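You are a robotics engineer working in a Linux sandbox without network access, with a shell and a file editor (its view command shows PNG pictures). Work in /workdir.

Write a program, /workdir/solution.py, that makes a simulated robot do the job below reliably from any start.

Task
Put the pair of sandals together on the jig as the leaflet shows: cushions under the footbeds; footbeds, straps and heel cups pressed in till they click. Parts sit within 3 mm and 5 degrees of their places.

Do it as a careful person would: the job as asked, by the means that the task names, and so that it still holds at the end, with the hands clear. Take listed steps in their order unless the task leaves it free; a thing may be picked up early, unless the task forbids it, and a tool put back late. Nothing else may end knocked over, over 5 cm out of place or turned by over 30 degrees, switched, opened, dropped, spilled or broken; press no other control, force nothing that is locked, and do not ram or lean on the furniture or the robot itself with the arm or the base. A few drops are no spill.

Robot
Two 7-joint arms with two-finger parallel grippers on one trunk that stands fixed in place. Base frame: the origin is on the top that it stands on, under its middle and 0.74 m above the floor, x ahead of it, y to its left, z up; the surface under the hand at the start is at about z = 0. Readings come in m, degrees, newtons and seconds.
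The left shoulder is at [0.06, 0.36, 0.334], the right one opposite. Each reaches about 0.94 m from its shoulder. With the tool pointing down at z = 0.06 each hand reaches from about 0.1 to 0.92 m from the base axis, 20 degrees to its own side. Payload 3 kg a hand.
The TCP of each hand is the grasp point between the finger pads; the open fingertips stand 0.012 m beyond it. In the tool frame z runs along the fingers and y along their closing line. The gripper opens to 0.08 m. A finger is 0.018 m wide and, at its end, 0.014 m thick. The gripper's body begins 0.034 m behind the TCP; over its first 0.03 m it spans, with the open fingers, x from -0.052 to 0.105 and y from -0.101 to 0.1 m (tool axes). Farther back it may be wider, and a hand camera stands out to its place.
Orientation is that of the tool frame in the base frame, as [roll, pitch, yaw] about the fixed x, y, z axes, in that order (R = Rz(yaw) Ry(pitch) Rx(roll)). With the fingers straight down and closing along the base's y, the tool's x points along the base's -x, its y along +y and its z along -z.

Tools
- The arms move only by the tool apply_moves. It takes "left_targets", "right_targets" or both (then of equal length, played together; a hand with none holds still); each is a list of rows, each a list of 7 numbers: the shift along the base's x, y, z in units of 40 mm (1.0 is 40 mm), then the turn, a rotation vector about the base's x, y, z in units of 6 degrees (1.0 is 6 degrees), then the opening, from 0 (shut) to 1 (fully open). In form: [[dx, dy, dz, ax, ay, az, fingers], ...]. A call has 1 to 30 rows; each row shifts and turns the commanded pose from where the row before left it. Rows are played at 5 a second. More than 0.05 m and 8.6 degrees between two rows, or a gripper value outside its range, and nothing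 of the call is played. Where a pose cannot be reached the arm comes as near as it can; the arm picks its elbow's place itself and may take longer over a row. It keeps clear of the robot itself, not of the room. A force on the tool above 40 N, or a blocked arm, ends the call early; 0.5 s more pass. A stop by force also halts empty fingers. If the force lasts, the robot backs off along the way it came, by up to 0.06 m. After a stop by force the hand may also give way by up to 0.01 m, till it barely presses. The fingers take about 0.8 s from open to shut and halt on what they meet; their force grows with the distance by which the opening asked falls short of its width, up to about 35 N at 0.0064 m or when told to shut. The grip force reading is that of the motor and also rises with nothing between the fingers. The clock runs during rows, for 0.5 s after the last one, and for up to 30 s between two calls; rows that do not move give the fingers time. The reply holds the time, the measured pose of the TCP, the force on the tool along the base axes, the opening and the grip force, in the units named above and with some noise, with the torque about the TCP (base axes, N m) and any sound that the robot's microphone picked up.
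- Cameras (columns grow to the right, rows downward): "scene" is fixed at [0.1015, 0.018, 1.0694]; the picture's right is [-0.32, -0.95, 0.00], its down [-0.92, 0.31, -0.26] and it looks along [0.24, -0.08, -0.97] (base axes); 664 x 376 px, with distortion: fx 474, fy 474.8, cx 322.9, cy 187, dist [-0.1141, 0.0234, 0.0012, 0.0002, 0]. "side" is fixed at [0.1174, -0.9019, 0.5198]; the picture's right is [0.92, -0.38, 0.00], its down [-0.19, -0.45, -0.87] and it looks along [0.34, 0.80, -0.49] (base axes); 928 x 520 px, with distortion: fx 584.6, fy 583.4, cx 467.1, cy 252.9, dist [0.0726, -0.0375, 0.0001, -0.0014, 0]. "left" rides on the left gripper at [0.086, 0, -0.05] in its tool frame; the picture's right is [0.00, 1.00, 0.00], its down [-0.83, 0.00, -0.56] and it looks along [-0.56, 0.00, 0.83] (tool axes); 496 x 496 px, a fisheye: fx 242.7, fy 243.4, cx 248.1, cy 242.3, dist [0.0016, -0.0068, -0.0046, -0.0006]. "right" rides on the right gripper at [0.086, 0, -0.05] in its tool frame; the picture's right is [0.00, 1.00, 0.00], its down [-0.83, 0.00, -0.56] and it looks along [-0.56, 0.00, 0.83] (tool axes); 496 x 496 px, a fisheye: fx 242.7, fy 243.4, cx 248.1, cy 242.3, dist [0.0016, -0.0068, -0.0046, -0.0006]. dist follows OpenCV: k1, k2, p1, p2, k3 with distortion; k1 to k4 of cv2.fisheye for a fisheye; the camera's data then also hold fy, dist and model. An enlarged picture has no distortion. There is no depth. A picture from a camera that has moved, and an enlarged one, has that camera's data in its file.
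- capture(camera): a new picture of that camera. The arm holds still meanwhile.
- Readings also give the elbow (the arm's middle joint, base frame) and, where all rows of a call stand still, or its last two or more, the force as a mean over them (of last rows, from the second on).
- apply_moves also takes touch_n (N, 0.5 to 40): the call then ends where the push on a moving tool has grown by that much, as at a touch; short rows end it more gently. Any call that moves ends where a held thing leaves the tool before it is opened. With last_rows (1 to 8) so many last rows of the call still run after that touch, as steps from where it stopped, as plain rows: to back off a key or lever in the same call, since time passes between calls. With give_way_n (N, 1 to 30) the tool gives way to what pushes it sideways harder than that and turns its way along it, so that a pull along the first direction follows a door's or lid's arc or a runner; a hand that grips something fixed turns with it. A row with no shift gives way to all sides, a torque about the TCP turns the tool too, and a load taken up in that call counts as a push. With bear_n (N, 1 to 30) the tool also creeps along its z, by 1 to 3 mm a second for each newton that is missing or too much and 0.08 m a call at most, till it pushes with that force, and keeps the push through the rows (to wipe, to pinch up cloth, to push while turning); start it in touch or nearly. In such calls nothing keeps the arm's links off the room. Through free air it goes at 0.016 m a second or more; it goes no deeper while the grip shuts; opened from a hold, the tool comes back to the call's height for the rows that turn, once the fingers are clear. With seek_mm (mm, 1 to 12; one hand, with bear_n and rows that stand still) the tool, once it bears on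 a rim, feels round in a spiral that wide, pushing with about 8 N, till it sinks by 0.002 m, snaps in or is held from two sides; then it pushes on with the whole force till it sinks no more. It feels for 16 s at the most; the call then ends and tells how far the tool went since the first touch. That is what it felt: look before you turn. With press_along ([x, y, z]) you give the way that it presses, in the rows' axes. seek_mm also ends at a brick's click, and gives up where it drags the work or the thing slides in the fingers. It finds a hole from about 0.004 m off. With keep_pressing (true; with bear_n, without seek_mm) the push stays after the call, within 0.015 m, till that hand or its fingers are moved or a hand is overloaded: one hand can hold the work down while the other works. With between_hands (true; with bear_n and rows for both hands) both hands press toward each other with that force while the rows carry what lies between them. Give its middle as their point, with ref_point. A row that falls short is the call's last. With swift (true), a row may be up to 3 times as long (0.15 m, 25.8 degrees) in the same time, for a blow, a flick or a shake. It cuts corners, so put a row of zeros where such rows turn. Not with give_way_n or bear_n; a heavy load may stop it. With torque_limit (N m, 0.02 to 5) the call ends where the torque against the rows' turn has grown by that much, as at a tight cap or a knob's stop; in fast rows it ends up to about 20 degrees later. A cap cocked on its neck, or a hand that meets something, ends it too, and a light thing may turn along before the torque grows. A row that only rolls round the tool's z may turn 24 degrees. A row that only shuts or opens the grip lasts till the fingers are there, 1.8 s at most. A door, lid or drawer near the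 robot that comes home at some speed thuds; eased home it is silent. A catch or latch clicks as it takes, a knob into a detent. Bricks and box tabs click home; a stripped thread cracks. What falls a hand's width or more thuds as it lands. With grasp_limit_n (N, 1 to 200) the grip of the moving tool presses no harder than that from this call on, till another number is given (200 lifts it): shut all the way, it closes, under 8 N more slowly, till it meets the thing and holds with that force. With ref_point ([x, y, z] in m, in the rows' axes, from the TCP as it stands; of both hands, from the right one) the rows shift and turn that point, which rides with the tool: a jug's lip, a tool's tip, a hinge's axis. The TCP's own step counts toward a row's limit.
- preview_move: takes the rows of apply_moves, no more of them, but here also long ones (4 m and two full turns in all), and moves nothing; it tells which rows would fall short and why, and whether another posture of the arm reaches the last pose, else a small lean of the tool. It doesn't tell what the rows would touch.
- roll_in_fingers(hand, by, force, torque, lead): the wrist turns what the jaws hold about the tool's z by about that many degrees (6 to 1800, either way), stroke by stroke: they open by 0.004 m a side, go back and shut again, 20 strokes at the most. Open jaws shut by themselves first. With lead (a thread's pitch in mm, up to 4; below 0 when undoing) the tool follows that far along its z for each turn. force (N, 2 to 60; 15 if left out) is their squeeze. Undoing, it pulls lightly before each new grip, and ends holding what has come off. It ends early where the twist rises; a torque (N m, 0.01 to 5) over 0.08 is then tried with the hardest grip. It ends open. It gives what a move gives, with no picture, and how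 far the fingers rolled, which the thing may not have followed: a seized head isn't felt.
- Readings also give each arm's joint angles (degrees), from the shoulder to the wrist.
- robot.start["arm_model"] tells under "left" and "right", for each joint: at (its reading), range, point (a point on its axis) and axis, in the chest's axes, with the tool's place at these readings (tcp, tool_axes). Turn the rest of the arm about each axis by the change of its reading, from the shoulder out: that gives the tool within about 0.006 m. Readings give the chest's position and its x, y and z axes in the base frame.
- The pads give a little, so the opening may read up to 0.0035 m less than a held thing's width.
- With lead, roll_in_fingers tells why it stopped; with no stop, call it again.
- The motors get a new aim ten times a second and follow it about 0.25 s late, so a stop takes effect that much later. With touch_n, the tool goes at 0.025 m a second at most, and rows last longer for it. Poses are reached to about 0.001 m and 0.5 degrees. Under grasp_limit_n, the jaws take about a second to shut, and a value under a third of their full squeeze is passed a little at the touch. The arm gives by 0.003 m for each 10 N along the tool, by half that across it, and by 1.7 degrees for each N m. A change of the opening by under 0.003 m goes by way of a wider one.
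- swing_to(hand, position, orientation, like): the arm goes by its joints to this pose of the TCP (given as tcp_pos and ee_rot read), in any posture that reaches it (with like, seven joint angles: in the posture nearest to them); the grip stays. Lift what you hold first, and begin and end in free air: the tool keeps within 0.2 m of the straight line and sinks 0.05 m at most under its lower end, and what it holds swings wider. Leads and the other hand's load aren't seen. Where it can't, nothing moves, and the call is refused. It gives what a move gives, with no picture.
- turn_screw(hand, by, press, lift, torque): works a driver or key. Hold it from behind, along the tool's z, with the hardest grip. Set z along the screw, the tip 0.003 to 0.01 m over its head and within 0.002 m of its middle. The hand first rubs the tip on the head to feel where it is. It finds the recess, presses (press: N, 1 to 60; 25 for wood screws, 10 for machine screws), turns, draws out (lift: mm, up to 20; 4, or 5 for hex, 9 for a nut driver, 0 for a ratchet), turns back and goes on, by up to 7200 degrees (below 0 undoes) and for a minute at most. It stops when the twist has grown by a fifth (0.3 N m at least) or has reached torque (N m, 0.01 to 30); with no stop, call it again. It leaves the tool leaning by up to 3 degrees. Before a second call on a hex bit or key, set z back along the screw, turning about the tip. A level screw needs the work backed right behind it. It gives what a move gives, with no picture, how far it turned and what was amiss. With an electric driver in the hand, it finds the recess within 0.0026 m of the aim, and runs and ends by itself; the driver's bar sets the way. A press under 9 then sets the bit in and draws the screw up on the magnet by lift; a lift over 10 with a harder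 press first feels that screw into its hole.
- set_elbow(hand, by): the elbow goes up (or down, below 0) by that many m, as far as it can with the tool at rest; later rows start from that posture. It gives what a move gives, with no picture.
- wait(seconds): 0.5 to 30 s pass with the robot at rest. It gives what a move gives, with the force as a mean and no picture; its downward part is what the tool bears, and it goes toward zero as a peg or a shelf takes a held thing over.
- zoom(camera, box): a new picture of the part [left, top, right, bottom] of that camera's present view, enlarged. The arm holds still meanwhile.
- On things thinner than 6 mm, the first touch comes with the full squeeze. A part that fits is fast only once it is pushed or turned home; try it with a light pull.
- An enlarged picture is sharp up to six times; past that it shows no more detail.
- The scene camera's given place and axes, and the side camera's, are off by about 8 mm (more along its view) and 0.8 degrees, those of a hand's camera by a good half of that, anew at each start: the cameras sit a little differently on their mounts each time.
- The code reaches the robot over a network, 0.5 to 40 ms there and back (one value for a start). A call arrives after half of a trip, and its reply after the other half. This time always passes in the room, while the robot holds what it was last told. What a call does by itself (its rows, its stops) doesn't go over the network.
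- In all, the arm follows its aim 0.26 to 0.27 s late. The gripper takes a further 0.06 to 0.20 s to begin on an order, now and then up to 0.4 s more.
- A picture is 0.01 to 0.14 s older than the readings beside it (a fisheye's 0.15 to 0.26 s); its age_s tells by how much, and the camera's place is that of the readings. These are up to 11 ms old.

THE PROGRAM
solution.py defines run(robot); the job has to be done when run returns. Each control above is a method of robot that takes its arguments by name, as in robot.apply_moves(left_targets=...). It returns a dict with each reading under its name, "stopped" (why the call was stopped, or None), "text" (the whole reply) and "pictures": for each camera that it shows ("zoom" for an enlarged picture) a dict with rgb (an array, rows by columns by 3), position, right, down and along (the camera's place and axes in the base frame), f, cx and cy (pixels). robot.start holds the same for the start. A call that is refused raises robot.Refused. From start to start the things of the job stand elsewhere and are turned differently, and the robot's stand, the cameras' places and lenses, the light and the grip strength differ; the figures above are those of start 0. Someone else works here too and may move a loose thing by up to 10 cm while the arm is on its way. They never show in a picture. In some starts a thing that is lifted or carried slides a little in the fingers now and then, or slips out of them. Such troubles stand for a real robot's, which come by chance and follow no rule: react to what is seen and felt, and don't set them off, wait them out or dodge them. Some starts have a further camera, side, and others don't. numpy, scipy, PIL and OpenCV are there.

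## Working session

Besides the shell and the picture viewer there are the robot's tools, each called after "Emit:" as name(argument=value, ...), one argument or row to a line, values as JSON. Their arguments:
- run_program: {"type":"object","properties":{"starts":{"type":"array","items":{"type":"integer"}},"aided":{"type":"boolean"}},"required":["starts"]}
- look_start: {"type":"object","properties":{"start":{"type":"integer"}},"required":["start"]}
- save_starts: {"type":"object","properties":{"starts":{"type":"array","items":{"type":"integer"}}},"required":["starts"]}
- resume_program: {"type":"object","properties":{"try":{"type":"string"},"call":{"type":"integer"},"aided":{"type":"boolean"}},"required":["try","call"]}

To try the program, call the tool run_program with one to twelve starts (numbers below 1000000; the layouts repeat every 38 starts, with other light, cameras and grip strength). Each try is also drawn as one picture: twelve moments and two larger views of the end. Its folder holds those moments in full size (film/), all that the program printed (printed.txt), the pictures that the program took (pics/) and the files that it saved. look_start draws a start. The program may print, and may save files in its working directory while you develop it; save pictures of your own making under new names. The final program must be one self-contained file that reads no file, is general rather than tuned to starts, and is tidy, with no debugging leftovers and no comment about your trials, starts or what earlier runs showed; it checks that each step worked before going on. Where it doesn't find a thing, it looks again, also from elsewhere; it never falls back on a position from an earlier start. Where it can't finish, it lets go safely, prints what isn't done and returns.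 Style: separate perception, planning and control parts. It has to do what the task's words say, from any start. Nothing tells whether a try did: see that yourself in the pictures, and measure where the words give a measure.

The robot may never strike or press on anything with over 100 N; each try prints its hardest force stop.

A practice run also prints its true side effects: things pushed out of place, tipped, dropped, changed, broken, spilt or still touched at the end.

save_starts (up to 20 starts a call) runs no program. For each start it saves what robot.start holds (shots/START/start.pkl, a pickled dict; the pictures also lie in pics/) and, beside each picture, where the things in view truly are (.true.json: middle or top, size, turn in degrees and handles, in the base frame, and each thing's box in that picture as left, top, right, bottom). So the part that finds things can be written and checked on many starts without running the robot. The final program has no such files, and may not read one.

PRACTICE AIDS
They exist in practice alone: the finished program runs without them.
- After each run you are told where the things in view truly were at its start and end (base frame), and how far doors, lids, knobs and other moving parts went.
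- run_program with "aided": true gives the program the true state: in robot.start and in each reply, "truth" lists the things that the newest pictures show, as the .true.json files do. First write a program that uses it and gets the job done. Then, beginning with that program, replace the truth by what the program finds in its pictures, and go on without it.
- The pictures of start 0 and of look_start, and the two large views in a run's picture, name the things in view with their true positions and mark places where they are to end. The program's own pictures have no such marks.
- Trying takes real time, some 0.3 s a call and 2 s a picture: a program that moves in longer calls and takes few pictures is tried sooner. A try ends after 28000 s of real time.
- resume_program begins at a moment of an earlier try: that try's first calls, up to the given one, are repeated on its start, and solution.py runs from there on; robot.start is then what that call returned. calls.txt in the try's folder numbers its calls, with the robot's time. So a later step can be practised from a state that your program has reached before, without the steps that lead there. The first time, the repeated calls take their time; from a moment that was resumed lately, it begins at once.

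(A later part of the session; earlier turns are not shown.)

Emit:
run_program(
  starts=[11,3,1,4],
  aided=true,
)

```text
start 11: the program ran to its end; ended at 501 s after 448 calls; force stops 0; side effects: none; picture: runs/023_start11/film.png
truly, at the start (base frame, m): sandal jig middle [0.335, -0.14, 0.016], turned -90.0 degrees; left sandal sole middle [0.313, 0.03, 0.014], turned 1.0 degrees; heel cushion middle [0.31, 0.235, 0.005], turned 11.0 degrees; ball cushion middle [0.432, 0.254, 0.005], turned 76.0 degrees; right sandal sole middle [0.352, -0.315, 0.014], turned 4.0 degrees; heel cushion middle [0.57, -0.496, 0.005], turned 147.0 degrees; ball cushion middle [0.323, -0.517, 0.005], turned 136.0 degrees; left footbed middle [0.267, 0.148, 0.004], turned -8.0 degrees; toe strap middle [0.504, 0.166, 0.022], turned 101.0 degrees; instep strap middle [0.454, 0.083, 0.028], turned -12.0 degrees; ankle strap middle [0.495, -0.014, 0.032], turned -5.0 degrees; heel cup middle [0.414, 0.172, 0.026], turned 31.0 degrees; right footbed middle [0.328, -0.43, 0.004], turned 2.0 degrees; toe strap middle [0.129, -0.157, 0.022], turned 5.0 degrees; instep strap middle [0.588, -0.413, 0.028], turned -16.0 degrees; ankle strap middle [0.492, -0.136, 0.032], turned 27.0 degrees
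truly, at the end (base frame, m): sandal jig middle [0.335, -0.14, 0.016], turned -90.0 degrees; left sandal sole middle [0.343, -0.084, 0.035], turned 0.0 degrees; heel cushion middle [0.284, -0.084, 0.036], turned 41.0 degrees; ball cushion middle [0.383, -0.084, 0.036], turned -63.0 degrees; right sandal sole middle [0.343, -0.195, 0.035], turned 0.0 degrees; heel cushion middle [0.285, -0.195, 0.036], turned 33.0 degrees; ball cushion middle [0.323, -0.517, 0.005], turned 136.0 degrees; left footbed middle [0.267, 0.148, 0.004], turned -8.0 degrees; toe strap middle [0.504, 0.166, 0.022], turned 101.0 degrees; instep strap middle [0.454, 0.083, 0.028], turned -12.0 degrees; ankle strap middle [0.495, -0.014, 0.032], turned -5.0 degrees; heel cup middle [0.414, 0.172, 0.026], turned 31.0 degrees; right footbed middle [0.328, -0.43, 0.004], turned 2.0 degrees; toe strap middle [0.129, -0.157, 0.022], turned 5.0 degrees; instep strap middle [0.588, -0.413, 0.028], turned -16.0 degrees; ankle strap middle [0.492, -0.136, 0.032], turned 27.0 degrees
left sole: the left sole slipped out of the fingers
heel cushion: there is no way to a pose
heel cushion: it doesn't sit right
heel cushion: none was found that a hand can take
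heel cushion: none was found that a hand can take
heel cushion: none was found that a hand can take
heel cushion: none was found that a hand can take
heel cushion: none was found that a hand can take
heel cushion: none was found that a hand can take
heel cushion: none was found that a hand can take
Giving up: the heel cushion couldn't be put in
Not done: heel cushion (right sandal), ball cushion (right sandal), left footbed (left sandal), right footbed (right sandal), toe strap (left sandal), toe strap (right sandal), instep strap (left sandal), instep strap (right sandal), ankle strap (left sandal), ankle strap (right sandal), heel cup (left sandal), heel cup (right sandal)

start 3: the program ran to its end; ended at 311 s after 295 calls; force stops 1, the hardest at 40 N; side effects: sp ballpad left is still touched; picture: runs/023_start3/film.png
truly, at the start (base frame, m): sandal jig middle [0.335, 0.01, 0.016], turned -90.0 degrees; left sandal sole middle [0.326, 0.189, 0.014], turned -2.0 degrees; heel cushion middle [0.56, 0.335, 0.005], turned 90.0 degrees; ball cushion middle [0.06, 0.145, 0.005], turned -5.0 degrees; right sandal sole middle [0.322, -0.161, 0.014], turned 1.0 degrees; heel cushion middle [0.473, -0.363, 0.005], turned 51.0 degrees; ball cushion middle [0.413, -0.352, 0.005], turned 71.0 degrees; left footbed middle [0.325, 0.282, 0.004], turned 0.0 degrees; toe strap middle [0.141, 0.212, 0.022], turned -26.0 degrees; instep strap middle [0.345, 0.366, 0.028], turned -44.0 degrees; ankle strap middle [0.491, 0.129, 0.032], turned 7.0 degrees; heel cup middle [0.498, 0.372, 0.026], turned -79.0 degrees; right footbed middle [0.39, -0.267, 0.004], turned 1.0 degrees; toe strap middle [0.557, -0.242, 0.022], turned 74.0 degrees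; instep strap middle [0.483, -0.095, 0.028], turned 174.0 degrees; ankle strap middle [0.495, 0.006, 0.032], turned 15.0 degrees
truly, at the end (base frame, m): sandal jig middle [0.335, 0.01, 0.016], turned -90.0 degrees; left sandal sole middle [0.344, 0.067, 0.035], turned 0.0 degrees; heel cushion middle [0.56, 0.335, 0.005], turned 90.0 degrees; ball cushion middle [0.06, 0.148, 0.068], turned -5.0 degrees; right sandal sole middle [0.342, -0.045, 0.035], turned 0.0 degrees; heel cushion middle [0.286, 0.067, 0.036], turned 170.0 degrees; ball cushion middle [0.383, 0.067, 0.036], turned 15.0 degrees; left footbed middle [0.325, 0.282, 0.004], turned 0.0 degrees; toe strap middle [0.141, 0.212, 0.022], turned -26.0 degrees; instep strap middle [0.345, 0.366, 0.028], turned -44.0 degrees; ankle strap middle [0.491, 0.129, 0.032], turned 7.0 degrees; heel cup middle [0.498, 0.372, 0.026], turned -79.0 degrees; right footbed middle [0.39, -0.267, 0.004], turned 1.0 degrees; toe strap middle [0.557, -0.242, 0.022], turned 74.0 degrees; instep strap middle [0.483, -0.095, 0.028], turned 174.0 degrees; ankle strap middle [0.495, 0.006, 0.032], turned 15.0 degrees
ball cushion: it doesn't sit right
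ball cushion: there is no way to a pose
ball cushion: there is no way to a pose
ball cushion: there is no way to a pose
ball cushion: there is no way to a pose
ball cushion: there is no way to a pose
ball cushion: there is no way to a pose
ball cushion: there is no way to a pose
ball cushion: there is no way to a pose
Giving up: the ball cushion couldn't be put in
Not done: ball cushion (left sandal), heel cushion (right sandal), ball cushion (right sandal), left footbed (left sandal), right footbed (right sandal), toe strap (left sandal), toe strap (right sandal), instep strap (left sandal), instep strap (right sandal), ankle strap (left sandal), ankle strap (right sandal), heel cup (left sandal), heel cup (right sandal)

start 1: the program ran to its end; ended at 596 s after 616 calls; force stops 0; side effects: none; picture: runs/023_start1/film.png
truly, at the start (base frame, m): sandal jig middle [0.335, -0.39, 0.016], turned -90.0 degrees; left sandal sole middle [0.333, -0.214, 0.014], turned -1.0 degrees; heel cushion middle [0.258, -0.055, 0.005], turned -15.0 degrees; ball cushion middle [0.503, -0.05, 0.005], turned -38.0 degrees; right sandal sole middle [0.285, -0.575, 0.014], turned 5.0 degrees; heel cushion middle [0.354, -0.762, 0.005], turned -133.0 degrees; ball cushion middle [0.141, -0.672, 0.005], turned -12.0 degrees; left footbed middle [0.335, -0.122, 0.004], turned 0.0 degrees; toe strap middle [0.501, 0.013, 0.022], turned -101.0 degrees; instep strap middle [0.426, -0.061, 0.028], turned 92.0 degrees; ankle strap middle [0.489, -0.296, 0.032], turned 13.0 degrees; heel cup middle [0.517, -0.12, 0.026], turned 24.0 degrees; right footbed middle [0.465, -0.707, 0.004], turned 95.0 degrees; toe strap middle [0.278, -0.738, 0.022], turned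 1.0 degrees; instep strap middle [0.495, -0.565, 0.028], turned -11.0 degrees; ankle strap middle [0.437, -0.56, 0.032], turned 8.0 degrees
truly, at the end (base frame, m): sandal jig middle [0.335, -0.39, 0.016], turned -90.0 degrees; left sandal sole middle [0.342, -0.334, 0.035], turned 0.0 degrees; heel cushion middle [0.284, -0.335, 0.036], turned -26.0 degrees; ball cushion middle [0.382, -0.333, 0.036], turned 142.0 degrees; right sandal sole middle [0.343, -0.445, 0.035], turned 0.0 degrees; heel cushion middle [0.36, -0.689, 0.005], turned -13.0 degrees; ball cushion middle [0.141, -0.672, 0.005], turned -12.0 degrees; left footbed middle [0.335, -0.122, 0.004], turned 0.0 degrees; toe strap middle [0.501, 0.013, 0.022], turned -101.0 degrees; instep strap middle [0.426, -0.061, 0.028], turned 92.0 degrees; ankle strap middle [0.489, -0.296, 0.032], turned 13.0 degrees; heel cup middle [0.517, -0.12, 0.026], turned 24.0 degrees; right footbed middle [0.465, -0.707, 0.004], turned 95.0 degrees; toe strap middle [0.278, -0.738, 0.022], turned 1.0 degrees; instep strap middle [0.495, -0.565, 0.028], turned -11.0 degrees; ankle strap middle [0.437, -0.56, 0.032], turned 8.0 degrees
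heel cushion: the heel cushion isn't where it was
heel cushion: there is no way to a pose
heel cushion: there is no way to a pose
heel cushion: there is no way to a pose
heel cushion: there is no way to a pose
heel cushion: the heel cushion slipped out of the fingers
heel cushion: there is no way to a pose
heel cushion: there is no way to a pose
heel cushion: there is no way to a pose
heel cushion: there is no way to a pose
Giving up: the heel cushion couldn't be put in
Not done: heel cushion (right sandal), ball cushion (right sandal), left footbed (left sandal), right footbed (right sandal), toe strap (left sandal), toe strap (right sandal), instep strap (left sandal), instep strap (right sandal), ankle strap (left sandal), ankle strap (right sandal), heel cup (left sandal), heel cup (right sandal)

start 4: the program ran to its end; ended at 484 s after 431 calls; force stops 0; side effects: none; picture: runs/023_start4/film.png
truly, at the start (base frame, m): sandal jig middle [0.285, -0.19, 0.016], turned -90.0 degrees; left sandal sole middle [0.262, -0.009, 0.014], turned -1.0 degrees; heel cushion middle [0.399, -0.046, 0.005], turned -12.0 degrees; ball cushion middle [0.318, 0.183, 0.005], turned -67.0 degrees; right sandal sole middle [0.235, -0.37, 0.014], turned -2.0 degrees; heel cushion middle [0.45, -0.431, 0.005], turned -179.0 degrees; ball cushion middle [0.11, -0.55, 0.005], turned -26.0 degrees; left footbed middle [0.142, 0.134, 0.004], turned 172.0 degrees; toe strap middle [0.398, 0.149, 0.022], turned -143.0 degrees; instep strap middle [0.442, 0.015, 0.028], turned -3.0 degrees; ankle strap middle [0.438, -0.139, 0.032], turned -3.0 degrees; heel cup middle [0.492, 0.114, 0.026], turned 127.0 degrees; right footbed middle [0.257, -0.506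, 0.004], turned -5.0 degrees; toe strap middle [0.423, -0.52, 0.022], turned 97.0 degrees; instep strap middle [0.571, -0.551, 0.028], turned 128.0 degrees; ankle strap middle [0.434, -0.264, 0.032], turned 7.0 degrees
truly, at the end (base frame, m): sandal jig middle [0.285, -0.19, 0.016], turned -90.0 degrees; left sandal sole middle [0.292, -0.134, 0.035], turned 0.0 degrees; heel cushion middle [0.234, -0.135, 0.036], turned 167.0 degrees; ball cushion middle [0.333, -0.133, 0.036], turned -65.0 degrees; right sandal sole middle [0.293, -0.246, 0.035], turned 0.0 degrees; heel cushion middle [0.235, -0.247, 0.036], turned 152.0 degrees; ball cushion middle [0.11, -0.55, 0.005], turned -26.0 degrees; left footbed middle [0.142, 0.134, 0.004], turned 172.0 degrees; toe strap middle [0.398, 0.149, 0.022], turned -143.0 degrees; instep strap middle [0.442, 0.015, 0.028], turned -3.0 degrees; ankle strap middle [0.438, -0.139, 0.032], turned -3.0 degrees; heel cup middle [0.492, 0.114, 0.026], turned 127.0 degrees; right footbed middle [0.257, -0.506, 0.004], turned -5.0 degrees; toe strap middle [0.423, -0.52, 0.022], turned 97.0 degrees; instep strap middle [0.571, -0.551, 0.028], turned 128.0 degrees; ankle strap middle [0.434, -0.264, 0.032], turned 7.0 degrees
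right sole: the right sole slipped out of the fingers
right sole: the right sole slipped out of the fingers
heel cushion: there is no way to a pose
heel cushion: it doesn't sit right
heel cushion: none was found that a hand can take
heel cushion: none was found that a hand can take
heel cushion: none was found that a hand can take
heel cushion: none was found that a hand can take
heel cushion: none was found that a hand can take
heel cushion: none was found that a hand can take
heel cushion: none was found that a hand can take
Giving up: the heel cushion couldn't be put in
Not done: heel cushion (right sandal), ball cushion (right sandal), left footbed (left sandal), right footbed (right sandal), toe strap (left sandal), toe strap (right sandal), instep strap (left sandal), instep strap (right sandal), ankle strap (left sandal), ankle strap (right sandal), heel cup (left sandal), heel cup (right sandal)
```

```bash
cd /workdir/dev; wc -l src/*; cat src/00_base* src/10_parts*
```

```text
  141 src/00_base.py
  357 src/10_parts.py
  109 src/20_view.py
   84 src/22_fit.py
   87 src/24_search.py
   56 src/26_stereo.py
  221 src/40_kin.py
  158 src/45_plan.py
  193 src/60_control.py
  180 src/70_scout.py
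  193 src/80_job.py
 1779 total
"""Puts a pair of sandals together on their jig, in the order of the leaflet.

The file has these parts: geometry, the models of the parts, perception (pictures to poses and obstacles),
planning (grasps, postures and ways), control (the robot's calls) and the job that ties them together.
Lengths are in metres, angles in radians and poses are 4 x 4 matrices in the base frame, unless said otherwise.
"""
from collections import namedtuple
from contextlib import suppress
from dataclasses import dataclass
from functools import cached_property
from itertools import product

import cv2
import numpy as np
from scipy.interpolate import CubicSpline
from scipy.ndimage import label
from scipy.sparse.csgraph import dijkstra
from scipy.spatial import cKDTree
from scipy.spatial.transform import Rotation

MM = 0.001
DEG = np.pi / 180
HANDS = ("left", "right")
X, Y, Z = np.eye(3)

# ======================================================================================================================
# Geometry
# ======================================================================================================================


def turn(axis, angle):
    """Rotation matrices about the x (0), y (1) or z (2) axis, one for each angle."""
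    angle = np.asarray(angle, float)
    i, j = (axis + 1) % 3, (axis + 2) % 3
    matrix = np.zeros(angle.shape + (3, 3))
    matrix[..., axis, axis] = 1
    matrix[..., i, i] = matrix[..., j, j] = np.cos(angle)
    matrix[..., j, i] = np.sin(angle)
    matrix[..., i, j] = -np.sin(angle)
    return matrix


def frame(position=(0, 0, 0), rotation=np.eye(3)):
    pose = np.eye(4)
    pose[:3, :3], pose[:3, 3] = rotation, position
    return pose


def inverse(pose):
    return frame(-pose[:3, :3].T @ pose[:3, 3], pose[:3, :3].T)


def carry(pose, points):
    """Points given in the frame of a pose, as seen from outside it."""
    return np.asarray(points) @ pose[:3, :3].T + pose[:3, 3]


def raised(pose, height):
    return frame((0, 0, height)) @ pose


def nudge(step):
    """The small motion that is given as a shift followed by a rotation vector."""
    return frame(step[:3], Rotation.from_rotvec(step[3:]).as_matrix())


def difference(start, end):
    """The shift and the rotation vector, in base axes, that take one pose to another."""
    return end[:3, 3] - start[:3, 3], Rotation.from_matrix(end[:3, :3] @ start[:3, :3].T).as_rotvec()


def length(vectors):
    return np.linalg.norm(vectors, axis=-1)


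def unit(vectors):
    return vectors / np.maximum(length(vectors), 1e-12)[..., None]


def dot(a, b):
    return np.einsum("...i,...i->...", a, b)


def lean(pose):
    """The angle between a pose's z axis and straight up."""
    return np.arccos(np.clip(pose[2, 2], -1, 1))


def lattice(*axes):
    return np.stack(np.meshgrid(*axes, indexing="ij"), -1).reshape(-1, len(axes))


def thinned(points, spacing):
    return points[np.unique(np.floor(points / spacing), axis=0, return_index=True)[1]]


def crossing(starts, ends, low, high):
    """At which shares of their lengths lines enter and leave a box."""
    a, b = (np.array([low, high])[:, None] - starts) / (ends - starts + 1e-12)
    return np.minimum(a, b).max(-1).clip(0, 1), np.maximum(a, b).min(-1).clip(0, 1)


def box_skin(low, high, spacing):
    points = lattice(*[np.linspace(a, b, int((b - a) / spacing) + 2) for a, b in zip(low, high)])
    return points[(np.isclose(points, low) | np.isclose(points, high)).any(1)]


# ======================================================================================================================
# Model of the hand, in the tool frame
# ======================================================================================================================

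DOWN = np.diag([-1.0, 1.0, -1.0])
WIDEST = 80 * MM
CAMERA_MOUNT = frame((0.0863, 0, -0.0508), turn(2, 90 * DEG) @ turn(0, -34.2 * DEG))
PALM_BOXES = MM * np.array([
    [(-21, -101, -50), (21, 101, -34)],
    [(-31, -103, -108), (31, 103, -50)],
    [(-53, -19, -82), (-30, 19, -44)],
    [(74, -20, -84), (110, 20, -48)],
    [(30, -14, -115), (80, 14, -62)],
    [(-90, -45, -160), (45, 45, -108)],
])
FINGER_BOXES = MM * np.array([
    [(-9, 0, -5), (9, 15, 12.5)],
    [(-10, 1, -14), (10, 21, -5)],
    [(-11, 2, -34), (11, 27, -14)],
])
PALM_SKIN = np.concatenate([box_skin(low, high, 8 * MM) for low, high in PALM_BOXES])
FINGER_SKIN = np.concatenate([box_skin(low, high, 3.5 * MM) for low, high in FINGER_BOXES])


def finger_skin(opening):
    one = FINGER_SKIN + (0, opening / 2, 0)
    return np.concatenate([one, one * (1, -1, 1)])


def hand_boxes(opening):
    one = FINGER_BOXES + (0, opening / 2, 0)
    return np.concatenate([PALM_BOXES, one, np.sort(one * (1, -1, 1), axis=1)])


# ======================================================================================================================
# Models of the parts, in mm: x points to the toes and z up from the surface that a part stands on
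# ======================================================================================================================

RIGHT_SOLE = [
    (-96.9, 0), (-92.6, -15.9), (-80.4, -27.1), (-64.5, -31.9), (-47.8, -32.2), (-31.1, -31.1), (-14.4, -31.7),
    (2.1, -34.5), (18.5, -37.7), (35.1, -39.8), (51.8, -39.1), (67.6, -34.1), (80.9, -24), (91, -10.7), (96.8, 4.8),
    (94.3, 21.1), (83.3, 33.4), (67.6, 38.9), (50.9, 40.1), (34.2, 39.4), (17.6, 37.7), (1.2, 34.3), (-14.8, 29.7),
    (-23, 28.6), (-31.3, 29.5), (-47.7, 32.5), (-64.4, 32.1), (-80.2, 27), (-92.5, 15.9)]
RIGHT_FOOTBED = [
    (-86.6, 0), (-83.6, -10.7), (-75.1, -18), (-64.4, -21.2), (-53.2, -22.5), (-41.9, -22.3), (-30.7, -21.6),
    (-19.4, -21.8), (-8.2, -22.9), (3, -23.6), (8.7, -23.8), (14, -25.6), (19, -28), (24.5, -29.1), (35.7, -30.3),
    (47, -30.1), (58, -27.7), (67.8, -22.3), (76, -14.5), (82.5, -5.4), (86.6, 5.1), (85.6, 16.2), (78.8, 24.9),
    (68.4, 29.2), (57.3, 30.8), (46, 30.8), (34.8, 30.3), (23.6, 29.3), (18.1, 27.9), (13.2, 25.2), (7.8, 23.8),
    (2.1, 23.7), (-8.8, 21.5), (-19.9, 19.4), (-31.1, 20.1), (-42.2, 22.3), (-53.4, 23), (-64.6, 21.5), (-75.2, 17.9),
    (-83.7, 10.7)]
STUDS = (-20, 73)
POCKETS = ((-58, 14.7), (40, 18.7))
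SIDE_SLOTS = ((42, 34, 17.4), (0, 26.5, 17.4), (-40, 25.5, 17.4), (-69, 24.5, 11.4))
RIGHT_PINS = ((-91, -25.5), (-91, 25.5), (75.1, -35.3), (89.7, 34.6))
JIG_TOP, SOLE_TOP, TAB_DEPTH = 21, 20, 11.5
SOLE_AHEAD, SOLE_ASIDE = 8, 56
SIDES = {"left": -1, "right": 1}
TINTED, PLAIN, DRAWN = range(3)


def smooth_outline(points, side):
    """A closed curve through the points of a right part's outline, mirrored for a left one."""
    points = np.array(points + points[:1])
    run = np.r_[0, np.cumsum(length(np.diff(points, axis=0)))]
    curve = CubicSpline(run, points, bc_type="periodic")(np.linspace(0, run[-1], 170, endpoint=False))
    return (curve * (1, side))[::side]


def arc(x, y, half_width, half_height, angles):
    return np.c_[x + half_width * np.cos(angles), y + half_height * np.sin(angles)]


def circle(x, y, radius):
    return arc(x, y, radius, radius, np.linspace(0, 2 * np.pi, int(14 + 2.5 * radius), endpoint=False))


def rectangle(x, y, width, height):
    return (x, y) + np.array([(-1, -1), (1, -1), (1, 1), (-1, 1)]) * (width / 2, height / 2)


class Shape:
    """A body made of prisms: samples of its edges, points on its skin and the space that it fills.

    An edge sample holds a point, the edge's direction, the normals of the two faces that meet there and a style:
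    TINTED where the body has its own colour, PLAIN where it has not, DRAWN for a dark line on a face.
    """
    PIXELS_PER_MM = 4

    def __init__(self, spacing=2.5):
        self.spacing = spacing
        self.edges, self.styles = np.zeros((0, 4, 3)), np.zeros(0, int)
        self.faces, self.prisms, self.pockets = [], [], []

    def _walk(self, outline):
        """Points along an anticlockwise outline, with its direction and outward normal there."""
        corners = np.c_[outline, np.zeros(len(outline))]
        sides = np.roll(corners, -1, 0) - corners
        counts = np.maximum(1, np.round(length(sides) / self.spacing)).astype(int)
        shares = np.concatenate([(np.arange(count) + 0.5) / count for count in counts])[:, None]
        along = unit(sides).repeat(counts, 0)
        return corners.repeat(counts, 0) + shares * sides.repeat(counts, 0), along, np.cross(along, (0, 0, 1))

    def _add_edges(self, points, along, normal_a, normal_b, style, order=(0, 1, 2)):
        samples = np.stack(np.broadcast_arrays(points * MM, along, normal_a, normal_b), 1)
        self.edges = np.concatenate([self.edges, samples[..., order]])
        self.styles = np.r_[self.styles, [style] * len(samples)]

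    def prism(self, outline, low, high, style=TINTED, slope=0, order=(0, 1, 2), ends=(-1, 1), sides=True):
        """Adds an outline drawn out from low to high + slope * x; order tells which of its axes are the body's."""
        points, along, outward = self._walk(outline)
        up = np.array([0, 0, 1.0])
        if -1 in ends:
            self._add_edges(points + low * up, along, -up, outward, style, order)
        if 1 in ends:
            self._add_edges(points + (high + slope * points[:, :1]) * up, unit(along + slope * along[:, :1] * up),
                            unit(np.array([-slope, 0, 1])), outward, style, order)
        normals = np.cross(unit(np.c_[np.roll(outline, -1, 0) - outline, np.zeros(len(outline))]), up)
        for index, (x, y) in enumerate(outline if sides else ()):
            column = lattice([x], [y], np.arange(low + self.spacing / 2, high + slope * x - 0.5, self.spacing))
            self._add_edges(column, up, normals[index - 1], normals[index], style, order)
        corner = outline.min(0) - 1
        pixels = np.round((outline - corner) * self.PIXELS_PER_MM).astype(np.int32)
        mask = cv2.fillPoly(np.zeros(pixels.max(0) + 2, np.uint8), [np.flip(pixels, 1).copy()], 1) > 0
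        self.prisms.append((mask, corner, low, high, slope, np.argsort(order)))
        inside = corner + 3 * np.argwhere(mask[::3 * self.PIXELS_PER_MM, ::3 * self.PIXELS_PER_MM])
        for height in (low + 0 * inside[:, 0], high + slope * inside[:, 0]):
            self.faces.append(np.c_[inside, height][:, order] * MM)
        return self

    def chamfer(self, outline, height, up, size):
        points, along, outward = self._walk(outline)
        self._add_edges(points + height * Z - size * up, along, outward, unit(outward + up), TINTED)
        self._add_edges(points + height * Z - size * outward, along, up, unit(outward + up), TINTED)

    def hole(self, outline, height):
        points, along, outward = self._walk(outline)
        self._add_edges(points + (0, 0, height), along, (0, 0, 1), -outward, PLAIN)

    def pocket(self, x, radius, floor, height):
        self.hole(circle(x, 0, radius), height)
        self.pockets.append(MM * np.array([x, radius, floor]))
        for face in self.faces:
            inside = length(face[:, :2] - (x * MM, 0)) < radius * MM
            face[inside, 2] = np.minimum(face[inside, 2], floor * MM)

    def line(self, outline, height):
        points, along, _ = self._walk(outline)
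        self._add_edges(points + (0, 0, height), along, (0, 0, 1), (0, 0, 1), DRAWN)

    @cached_property
    def skin(self):
        return np.concatenate([self.edges[:, 0]] + self.faces)

    @cached_property
    def sparse_skin(self):
        return thinned(self.skin, 3 * self.spacing * MM)

    @cached_property
    def core(self):
        """Points just inside the body where it has its own colour."""
        points, _, normal_a, normal_b = self.edges[self.styles == TINTED].transpose(1, 0, 2)
        return thinned(points - 0.7 * self.spacing * MM * unit(normal_a + normal_b), 2 * self.spacing * MM)

    @cached_property
    def bounds(self):
        return np.array([self.skin.min(0), self.skin.max(0)])

    @cached_property
    def middle(self):
        return self.bounds.mean(0)

    @cached_property
    def radius(self):
        return length(self.skin - self.middle).max()

    def contains(self, points):
        near = ((points > self.bounds[0]) & (points < self.bounds[1])).all(-1)
        for x, radius, floor in self.pockets:
            near &= (length(points[..., :2] - (x, 0)) > radius) | (points[..., 2] < floor)
        inside = np.zeros(near.sum(), bool)
        for mask, corner, low, high, slope, order in self.prisms:
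            local = points[near][:, order] / MM
            i, j = np.clip(np.round((local[:, :2] - corner) * self.PIXELS_PER_MM), 0, np.subtract(mask.shape, 1)).T
            between = (local[:, 2] > low) & (local[:, 2] < high + slope * local[:, 0])
            inside |= mask[i.astype(int), j.astype(int)] & between
        near[near] = inside
        return near


def jig_shape():
    shape = Shape(4).prism(rectangle(0, 0, 236, 220), 0, JIG_TOP - 1)
    for side in SIDES.values():
        origin = np.array([SOLE_AHEAD, -side * SOLE_ASIDE])
        shape.line(origin + smooth_outline(RIGHT_SOLE, side), JIG_TOP - 0.4)
        for x, y in origin + np.multiply(RIGHT_PINS, (1, side)):
            shape.prism(circle(x, y, 2.7)[::2], JIG_TOP, JIG_TOP + 10.3, PLAIN, ends=(1,), sides=False)
    return shape


def sole_shape(side):
    shape = Shape(3).prism(smooth_outline(RIGHT_SOLE, side), 0, SOLE_TOP)
    for x in STUDS:
        shape.prism(circle(x, 0, 2.8)[::2], SOLE_TOP, SOLE_TOP + 8, PLAIN, ends=(1,), sides=False)
    for x, radius in POCKETS:
        shape.pocket(x, radius, SOLE_TOP - 9, SOLE_TOP)
    for (x, y, size), sign in product(SIDE_SLOTS, (1, -1)):
        shape.hole(rectangle(x, sign * y, size, 4.4), SOLE_TOP)
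    shape.hole(rectangle(-90.5, 0, 4.4, 15.4), SOLE_TOP)
    return shape


def footbed_shape(side):
    shape = Shape(3).prism(smooth_outline(RIGHT_FOOTBED, side), 0, 8)
    for x in STUDS:
        shape.hole(circle(x, 0, 4.8), 8)
    return shape


def strap_shape(span, height):
    half, angles = span / 2, np.linspace(0, np.pi, 33)
    outer, inner = arc(0, 24, half, height - 24, angles), arc(0, 24, half - 3, height - 27, angles[::-1])
    band = np.vstack([outer, (-half, 13), (3 - half, 13), inner, (half - 3, 13), (half, 13)])
    shape = Shape().prism(band, -8, 8, order=(2, 0, 1))
    for sign in (1, -1):
        shape.prism(rectangle(sign * (half - 1.5), 6.5, 3, 13), -8, 8, PLAIN, order=(2, 0, 1))
    return shape


def cup_shape():
    angles = np.linspace(np.pi / 2, 3 * np.pi / 2, 29)
    wall = np.vstack([(0, 26), arc(-3, 0, 26, 26, angles), (0, -26), (0, -23), arc(-3, 0, 23, 23, angles[::-1]), (0, 23)])
    shape = Shape().prism(wall, 12, 35.5, slope=-15.5 / 29)
    for tab in (rectangle(-6, 24.5, 10, 3), rectangle(-6, -24.5, 10, 3), rectangle(-27.5, 0, 3, 14)):
        shape.prism(tab, 0, 12, PLAIN, ends=(-1,))
    return shape




# A hold: the point between the pads, the line along which they close, the part's width there, how far above that point
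# the tool should be, and how awkward the hold is.
Hold = namedtuple("Hold", "point axis width rise cost")
# A colour: log(red / green), log(blue / green) and the log of the brightness beside the table's, each with its spread.
Colour = namedtuple("Colour", "mean spread")
TABLE = Colour((0.08, -0.23, 0), (0.045, 0.08, 0.6))
NAVY = Colour((-0.11, 0.24, -1.05), (0.09, 0.14, 0.6))


@dataclass(eq=False)
class Kind:
    """A kind of part, with its lengths in mm."""
    name: str
    shape: Shape
    colour: Colour
    holds: list = ()
    seat: tuple = ()        # its place on the jig or the sole
    lead: float = 0         # how far it sinks into that place
    turns: int = 1          # in how many turns about z it looks the same
    undersides: list = ()   # the directions that may point down when it has tipped over
    drop: float = 0         # how far above its place the fingers have to let go
    clicks: bool = False    # whether it latches there


def sole_kind(name, side):
    holds = [Hold((-22, -1.2 * side, 12), Y, 61, 4, 0), Hold((-56, 0, 12), Y, 65, 4, 1.5),
             Hold((40, 28, 17), Y, 23.5, 8, 4), Hold((40, -28, 17), Y, 23.5, 8, 4)]
    colour = Colour((0.04, -0.1, 0.2), (0.045, 0.055, 0.35))
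    return Kind(name + " sole", sole_shape(side), colour, holds, (SOLE_AHEAD, -side * SOLE_ASIDE, JIG_TOP), 11)


def footbed_kind(name, side):
    holds = [Hold((-21, -1.1 * side, 5), Y, 42, 9, 0), Hold((42, 0, 5), Y, 61, 9, 2), Hold((-50, 0, 5), Y, 45.5, 9, 2.5)]
    colour = Colour((-0.09, 0.14, -0.65), (0.07, 0.09, 0.5))
    return Kind(name + " footbed", footbed_shape(side), colour, holds, (0, 0, SOLE_TOP), 8, clicks=True)


def cushion_kind(name, x, diameter, colour):
    outline = circle(0, 0, diameter / 2)
    shape = Shape(1.5).prism(outline, 0, 9, ends=(), sides=False)
    shape.chamfer(outline, 0, -Z, 1)
    shape.chamfer(outline, 9, Z, 1)
    return Kind(name, shape, colour, [Hold((0, 0, 6.5), Y, diameter, 9.5, 0)], (x, 0, SOLE_TOP - 9), 9, 12, drop=7)


def strap_kind(name, x, span, height, colour):
    holds = [Hold((0, 0, 18 + height / 8), Y, span, 4.5, 0), Hold((0, 0, 21 + height / 7), Y, span, 4, 2),
             Hold((0, 0, height - 3), X, 16, 4, 4)]
    seat = (x, 0, SOLE_TOP - TAB_DEPTH)
    return Kind(name, strap_shape(span, height), colour, holds, seat, TAB_DEPTH, 2, [X, Z], clicks=True)


JIG = Kind("jig", jig_shape(), Colour((0.22, -0.39, -0.1), (0.05, 0.09, 0.5)))
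SOLES = {side: sole_kind(name, side) for name, side in SIDES.items()}
FOOTBEDS = {side: footbed_kind(name, side) for name, side in SIDES.items()}
CUSHIONS = [cushion_kind("heel cushion", -58, 28, Colour((0.83, -0.3, -0.6), (0.24, 0.13, 0.6))),
            cushion_kind("ball cushion", 40, 36, Colour((0.45, -0.88, -0.35), (0.12, 0.24, 0.6)))]
STRAPS = [strap_kind("toe strap", 42, 71, 44, NAVY),
          strap_kind("instep strap", 0, 56, 55.5, Colour((-0.6, -0.03, -0.6), (0.28, 0.09, 0.6))),
          strap_kind("ankle strap", -40, 54, 64.5, Colour((-0.01, -0.03, -0.33), (0.045, 0.07, 0.35)))]
CUP = Kind("heel cup", cup_shape(), NAVY, [Hold((-6, 0, 29), Y, 52, 8, 0), Hold((-27, 0, 42), X, 4.5, 3, 3)],
           (-63, 0, SOLE_TOP - TAB_DEPTH), TAB_DEPTH, 1, [X, -X, unit(np.array([15.5, 0, 29]))], clicks=True)
KINDS = [*SOLES.values(), *FOOTBEDS.values(), *CUSHIONS, *STRAPS, CUP]
# The leaflet's steps: each is a kind of part and the side of the sandal that gets it.
STEPS = ([(SOLES[side], side) for side in SIDES.values()]
         + [(kind, side) for side in SIDES.values() for kind in CUSHIONS]
         + [(FOOTBEDS[side], side) for side in SIDES.values()]
         + list(product(STRAPS + [CUP], SIDES.values())))


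def rests(kind):
    """The poses in which a kind of part can lie on a surface through the origin, the upright one first."""
    poses = []
    for down in [-Z, *kind.undersides]:
        rotation = turn(1, np.arctan2(down[0], -down[2]))
        middle, foot = rotation @ kind.shape.middle, (kind.shape.skin @ rotation[2]).min()
        poses.append(frame((-middle[0], -middle[1], -foot), rotation))
    return poses


def twins(kind, pose):
    """The poses in which a part looks just as in this one."""
    return [pose @ frame(rotation=turn(2, 2 * np.pi * index / kind.turns)) for index in range(kind.turns)]


def deviation(kind, pose, place):
    """How far a part is from a place, and by what angle it is turned from it."""
    shift = length(carry(pose, kind.shape.middle) - carry(place, kind.shape.middle))
    if kind.turns > 2:
        return shift, np.arcsin(min(1, length(np.cross(pose[:3, 2], place[:3, 2]))))
    return shift, min(length(difference(twin, place)[1]) for twin in twins(kind, pose))


class Thing:
    """A part or the jig, where it is believed to be. A part that sits in its place has a base: the jig or a sole."""

    def __init__(self, kind, pose, merit=0):
        self.kind, self.pose, self.merit, self.base = kind, pose, merit, None

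    @property
    def middle(self):
        return carry(self.pose, self.kind.shape.middle)

    @property
    def skin(self):
        return carry(self.pose, self.kind.shape.skin)

    @property
    def sparse_skin(self):
        return carry(self.pose, self.kind.shape.sparse_skin)


class Scene:
    """What is known of the table: the jig and the parts, points on all other things, and points of bare table."""

    def __init__(self):
        self.things, self.obstacles, self.bare = [], np.zeros((0, 3)), np.zeros((0, 3))

    def others(self, *things):
        return [thing for thing in self.things if thing not in things]

    def all_of(self, kind):
        return [thing for thing in self.things if thing.kind is kind]

    def loose(self, *kinds):
        return [thing for kind in kinds for thing in self.all_of(kind) if thing.base is None]

    def lacking(self, kind):
        return max(1, sum(wanted is kind for wanted, _ in STEPS)) - len(self.all_of(kind))

    def add(self, thing):
        """Takes a thing in; where there are too many of its kind then, the least convincing one goes."""
        self.things.append(thing)
        if self.lacking(thing.kind) < 0:
            self.things.remove(min(self.loose(thing.kind), key=lambda other: other.merit))

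    def base_for(self, kind, side):
        return self.all_of(JIG if kind is SOLES[side] else SOLES[side])[0]

    def move(self, thing, pose):
        """Gives a thing a new pose; what sits on it goes along."""
        for rider in self.things:
            if rider.base is thing:
                self.move(rider, pose @ inverse(thing.pose) @ rider.pose)
        thing.pose = pose

    def points(self, *left_out):
        return np.concatenate([self.obstacles] + [thing.skin for thing in self.others(*left_out)])


def seat_on(base, kind):
    return base.pose @ frame(np.multiply(kind.seat, MM))
```

```bash
cd /workdir/dev; cat src/20_view* src/22_fit*
```

```text
# ======================================================================================================================
# Perception
# ======================================================================================================================


class Eye:
    """What has been learnt about a hand's camera: the error of its mount, in the tool frame, and its colour cast."""

    def __init__(self):
        self.correction = np.eye(4)
        self.cast = np.zeros(2)


def sample(image, pixels):
    """An image's values at an array of pixel positions."""
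    flat = np.ascontiguousarray(pixels, np.float32).reshape(-1, 2)
    rows = np.resize(flat, (len(flat) // 1000 + 1, 1000, 2))
    values = cv2.remap(image, rows, None, cv2.INTER_LINEAR, borderMode=cv2.BORDER_REPLICATE)
    return values.reshape((-1,) + image.shape[2:])[:len(flat)].reshape(pixels.shape[:-1] + image.shape[2:])


def blurred(image, sigma):
    return cv2.GaussianBlur(image, (0, 0), sigma)


class View:
    """A picture from a hand's camera, with the hand's pose and opening."""
    MIXING = np.float32([(1, -1, 0), (0, -1, 1), (0.3, 0.45, 0.25)])

    def __init__(self, picture, eye, tool, opening):
        axes = Rotation.from_matrix(np.transpose([picture["right"], picture["down"], picture["along"]])).as_matrix()
        self.mount = inverse(tool) @ frame(picture["position"], axes)
        self.eye, self.tool, self.opening = eye, tool, opening
        self.focal = np.array([picture["f"], picture.get("fy", picture["f"])])
        self.centre = np.array([picture["cx"], picture["cy"]])
        self.distortion = picture.get("dist")
        self.rgb = np.asarray(picture["rgb"])
        self.size = np.array(self.rgb.shape[1::-1])

    @property
    def pose(self):
        return self.tool @ self.eye.correction @ self.mount

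    @cached_property
    def colours(self):
        """For each pixel log(red / green), log(blue / green) and the log of its brightness."""
        return np.log(self.rgb + np.float32(10)) @ self.MIXING.T

    @cached_property
    def background(self):
        brightness = self.colours[::8, ::8, 2]
        return np.percentile(brightness[brightness >= min(np.log(20), brightness.max())], 60)

    def likeness(self, colour, pixels=None):
        """From 0 to 1, how much all or some pixels look like a colour, allowing for channels that are burnt out."""
        rgb = self.rgb if pixels is None else sample(self.rgb, pixels)
        mean = np.float32(colour.mean) + np.float32([*self.eye.cast, self.background])
        logs, tint = np.log(rgb + np.float32(10)), np.float32([mean[0], 0, mean[1]])
        burnt = (rgb > 248).any(-1)
        levels = logs[burnt] - tint
        logs[burnt] += (rgb[burnt] > 248) * np.minimum(levels.max(-1, keepdims=True) - levels, 0.3)
        misfit = (logs @ self.MIXING.T - mean) / np.float32(colour.spread)
        return 1 / (1 + (dot(misfit, misfit) / 3) ** 3)

    def project(self, points):
        local = carry(inverse(self.pose), points)
        if self.distortion is None:
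            scale = 1 / np.maximum(local[..., 2], 1e-4)
        else:
            radius = length(local[..., :2]) + 1e-9
            angle = np.minimum(np.arctan2(radius, local[..., 2]), 1.5)
            scale = angle * np.polyval([*self.distortion[::-1], 1], angle ** 2) / radius
        return local[..., :2] * scale[..., None] * self.focal + self.centre

    def pixel_size(self, point):
        """The length that one pixel covers at a point."""
        across = unit(np.cross(point - self.pose[:3, 3], self.pose[:3, 1]))
        return MM / length(self.project(point + MM * across) - self.project(point))

    def shows(self, points, margin=MM):
        """Which points are in the picture and not behind the hand."""
        pixels = self.project(points)
        shown = ((pixels > 3) & (pixels < self.size - 4)).all(-1)
        shown &= unit(points - self.pose[:3, 3]) @ self.pose[:3, 2] > np.cos(64 * DEG)
        start, lens = carry(inverse(self.tool), points[shown]), (self.eye.correction @ self.mount)[:3, 3]
        spans = [crossing(start, lens, low - margin, high + margin)
                 for low, high in hand_boxes(self.opening) if high[0] < lens[0] / 2]
        shown[shown] = np.all([enter >= leave for enter, leave in spans], axis=0)
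        return shown

    def sees(self, points, things):
        """Which points it shows, and not behind one of the things."""
        seen = self.shows(points)
        seen[seen] = in_sight(points[seen], self.pose[:3, 3], things)
        return seen


def in_sight(points, lens, things):
    """Which points none of the things hides from a lens."""
    seen = np.ones(len(points), bool)
    for thing in things:
        shape, inward = thing.kind.shape, inverse(thing.pose)
        start, end = carry(inward, points), carry(inward, lens)
        enter, leave = crossing(start, end, *shape.bounds)
        near = seen & (enter < leave)
        if near.any():
            shares = np.linspace(enter[near], leave[near], 30)[..., None]
            seen[near] = ~shape.contains(start[near] + shares * (end - start[near])).any(0)
    return seen


# A match of a model with pictures: the shares of its edges that were met, of its colour and of it that was in sight.
Match = namedtuple("Match", "pose edges colour sight")
# What was found across a model's edges: their points, how a shift of each moves it across its edge in the picture,
# how it moves when blur swells the outline, and the distances and strengths of the edges in the picture near it.
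Trace = namedtuple("Trace", "points pulls swells distances strengths")


def facing_edges(shape, pose, lens, every=1):
    """A shape's edges that may show from a lens: points, directions, outward normals, styles and which are outlines."""
    points, along, normal_a, normal_b = (shape.edges[::every] @ pose[:3, :3].T).transpose(1, 0, 2)
    points, styles = points + pose[:3, 3], shape.styles[::every]
    faces_a, faces_b = dot(normal_a, lens - points) > 0, dot(normal_b, lens - points) > 0
    outline = faces_a != faces_b
    keep = outline | (faces_a & ((dot(normal_a, normal_b) < 0.75) | (styles == DRAWN)))
    return points[keep], along[keep], unit(normal_a + normal_b)[keep], styles[keep], outline[keep]


def trace_edges(view, thing, others, scale):
    """Searches across each visible edge of a thing, as far as three times a scale, for edges in the picture."""
    lens = view.pose[:3, 3]
    points, along, outward, styles, outline = facing_edges(thing.kind.shape, thing.pose, lens)
    across = np.cross(along, unit(points - lens))
    seen = view.sees(points + 1.3 * MM * outward, [thing, *others]) & (length(across) > 0.2)
    swells = (outline * np.sign(dot(across, outward)))[seen]
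    points, along, across, styles = points[seen], along[seen], across[seen], styles[seen]
    step = scale / 3
    distances = step * np.arange(-11, 12)
    image = blurred(view.colours, max(0.6, 0.8 * step / view.pixel_size(thing.middle)))
    lines = points[:, None] + distances[:, None] * unit(across)[:, None]
    profile = np.mean([sample(image, view.project(lines + aside * MM * along[:, None])) for aside in (-1, 0, 1)], axis=0)
    before, here, after = profile[:, :-4], profile[:, 2:-2], profile[:, 4:]
    contrast = np.where((styles == DRAWN)[:, None], (before + after - 2 * here)[..., 2].clip(0),
                        1.5 * length(profile[:, 3:-1] - profile[:, 1:-3]))
    before, here, after = contrast[:, :-2], contrast[:, 1:-1], contrast[:, 2:]
    peaks = (here > before) & (here >= after)
    distances = distances[3:-3] + step * (after - before) / np.where(peaks, 4 * here - 2 * before - 2 * after, np.inf)
    strengths = peaks * here ** 2 / (here ** 2 + 0.07 ** 2) * here / (here.max(1, keepdims=True) + 1e-6)
    return Trace(points, across, swells, distances, strengths)


def leverage(pivot, trace):
    """How far each edge moves across itself for a shift along or a turn about each axis of a pivot."""
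    pulls = unit(trace.pulls) @ pivot[:3, :3]
    return np.c_[pulls, np.cross(carry(inverse(pivot), trace.points), pulls)]


def align(views, thing, others, loose, reach, pivot=None, mount_play=np.zeros(6)):
    """Fits a thing's edges to pictures in which they lie within a reach of where they are expected.

    loose tells how far it may be off along and about the axes of the pivot (by default the base's, at its middle).
    With mount_play the error of the camera's mount is fitted as well.
    """
    pivot = frame(thing.middle) if pivot is None else pivot
    spread, state, eye = np.r_[loose, mount_play, 0.2 * MM], np.zeros(13), views[0].eye
    spread[5] *= thing.kind.turns <= 2
    correction, trial = eye.correction, Thing(thing.kind, thing.pose)
    finest = max(0.25 * MM, 1.3 * min(view.pixel_size(thing.middle) for view in views))
    coarsest = max(reach / 2, finest)
    for scale in [*np.geomspace(coarsest, finest, 2 + int(2 * np.log(coarsest / finest))), finest]:
        traces = [trace_edges(view, trial, others, scale) for view in views]
        slopes = spread * np.concatenate([np.c_[leverage(pivot, trace), -leverage(view.tool, trace), trace.swells]
                                          for view, trace in zip(views, traces)]) / scale
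        _, pulls, _, distances, strengths = map(np.concatenate, zip(*traces))
        targets, sizes = distances / scale + (slopes @ state)[:, None], length(pulls)
        for width in (1.5, 1.2, 1, 1, 0.8, 0.8):
            nearness = strengths * np.exp(-0.5 * ((targets - (slopes @ state)[:, None]) / width) ** 2)
            total = nearness.sum(1) + 1e-9
            weighted = slopes.T * (sizes * total / (total + 0.15) * 120 / (len(sizes) + 120))
            state = np.linalg.solve(weighted @ slopes + np.eye(13), weighted @ (dot(nearness, targets) / total))
        trial.pose = pivot @ nudge((spread * state)[:6]) @ inverse(pivot) @ thing.pose
        eye.correction = nudge((spread * state)[6:12]) @ correction
    met = (strengths * np.exp(-0.5 * (distances / max(finest, 0.8 * MM)) ** 2)).max(1, initial=0)
    core = carry(trial.pose, thing.kind.shape.core)
    colours = np.concatenate([view.likeness(thing.kind.colour, view.project(core))[view.sees(core, others)]
                              for view in views])
    return Match(trial.pose, met @ sizes / (sizes.sum() + 1), colours.sum() / (len(colours) + 1),
                 len(colours) / len(core) / len(views))


def play(x=0, y=0, z=0, roll=0, pitch=0, yaw=0):
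    """How far a pose may be off, given in mm and degrees."""
    return np.array([x * MM, y * MM, z * MM, roll * DEG, pitch * DEG, yaw * DEG])
```

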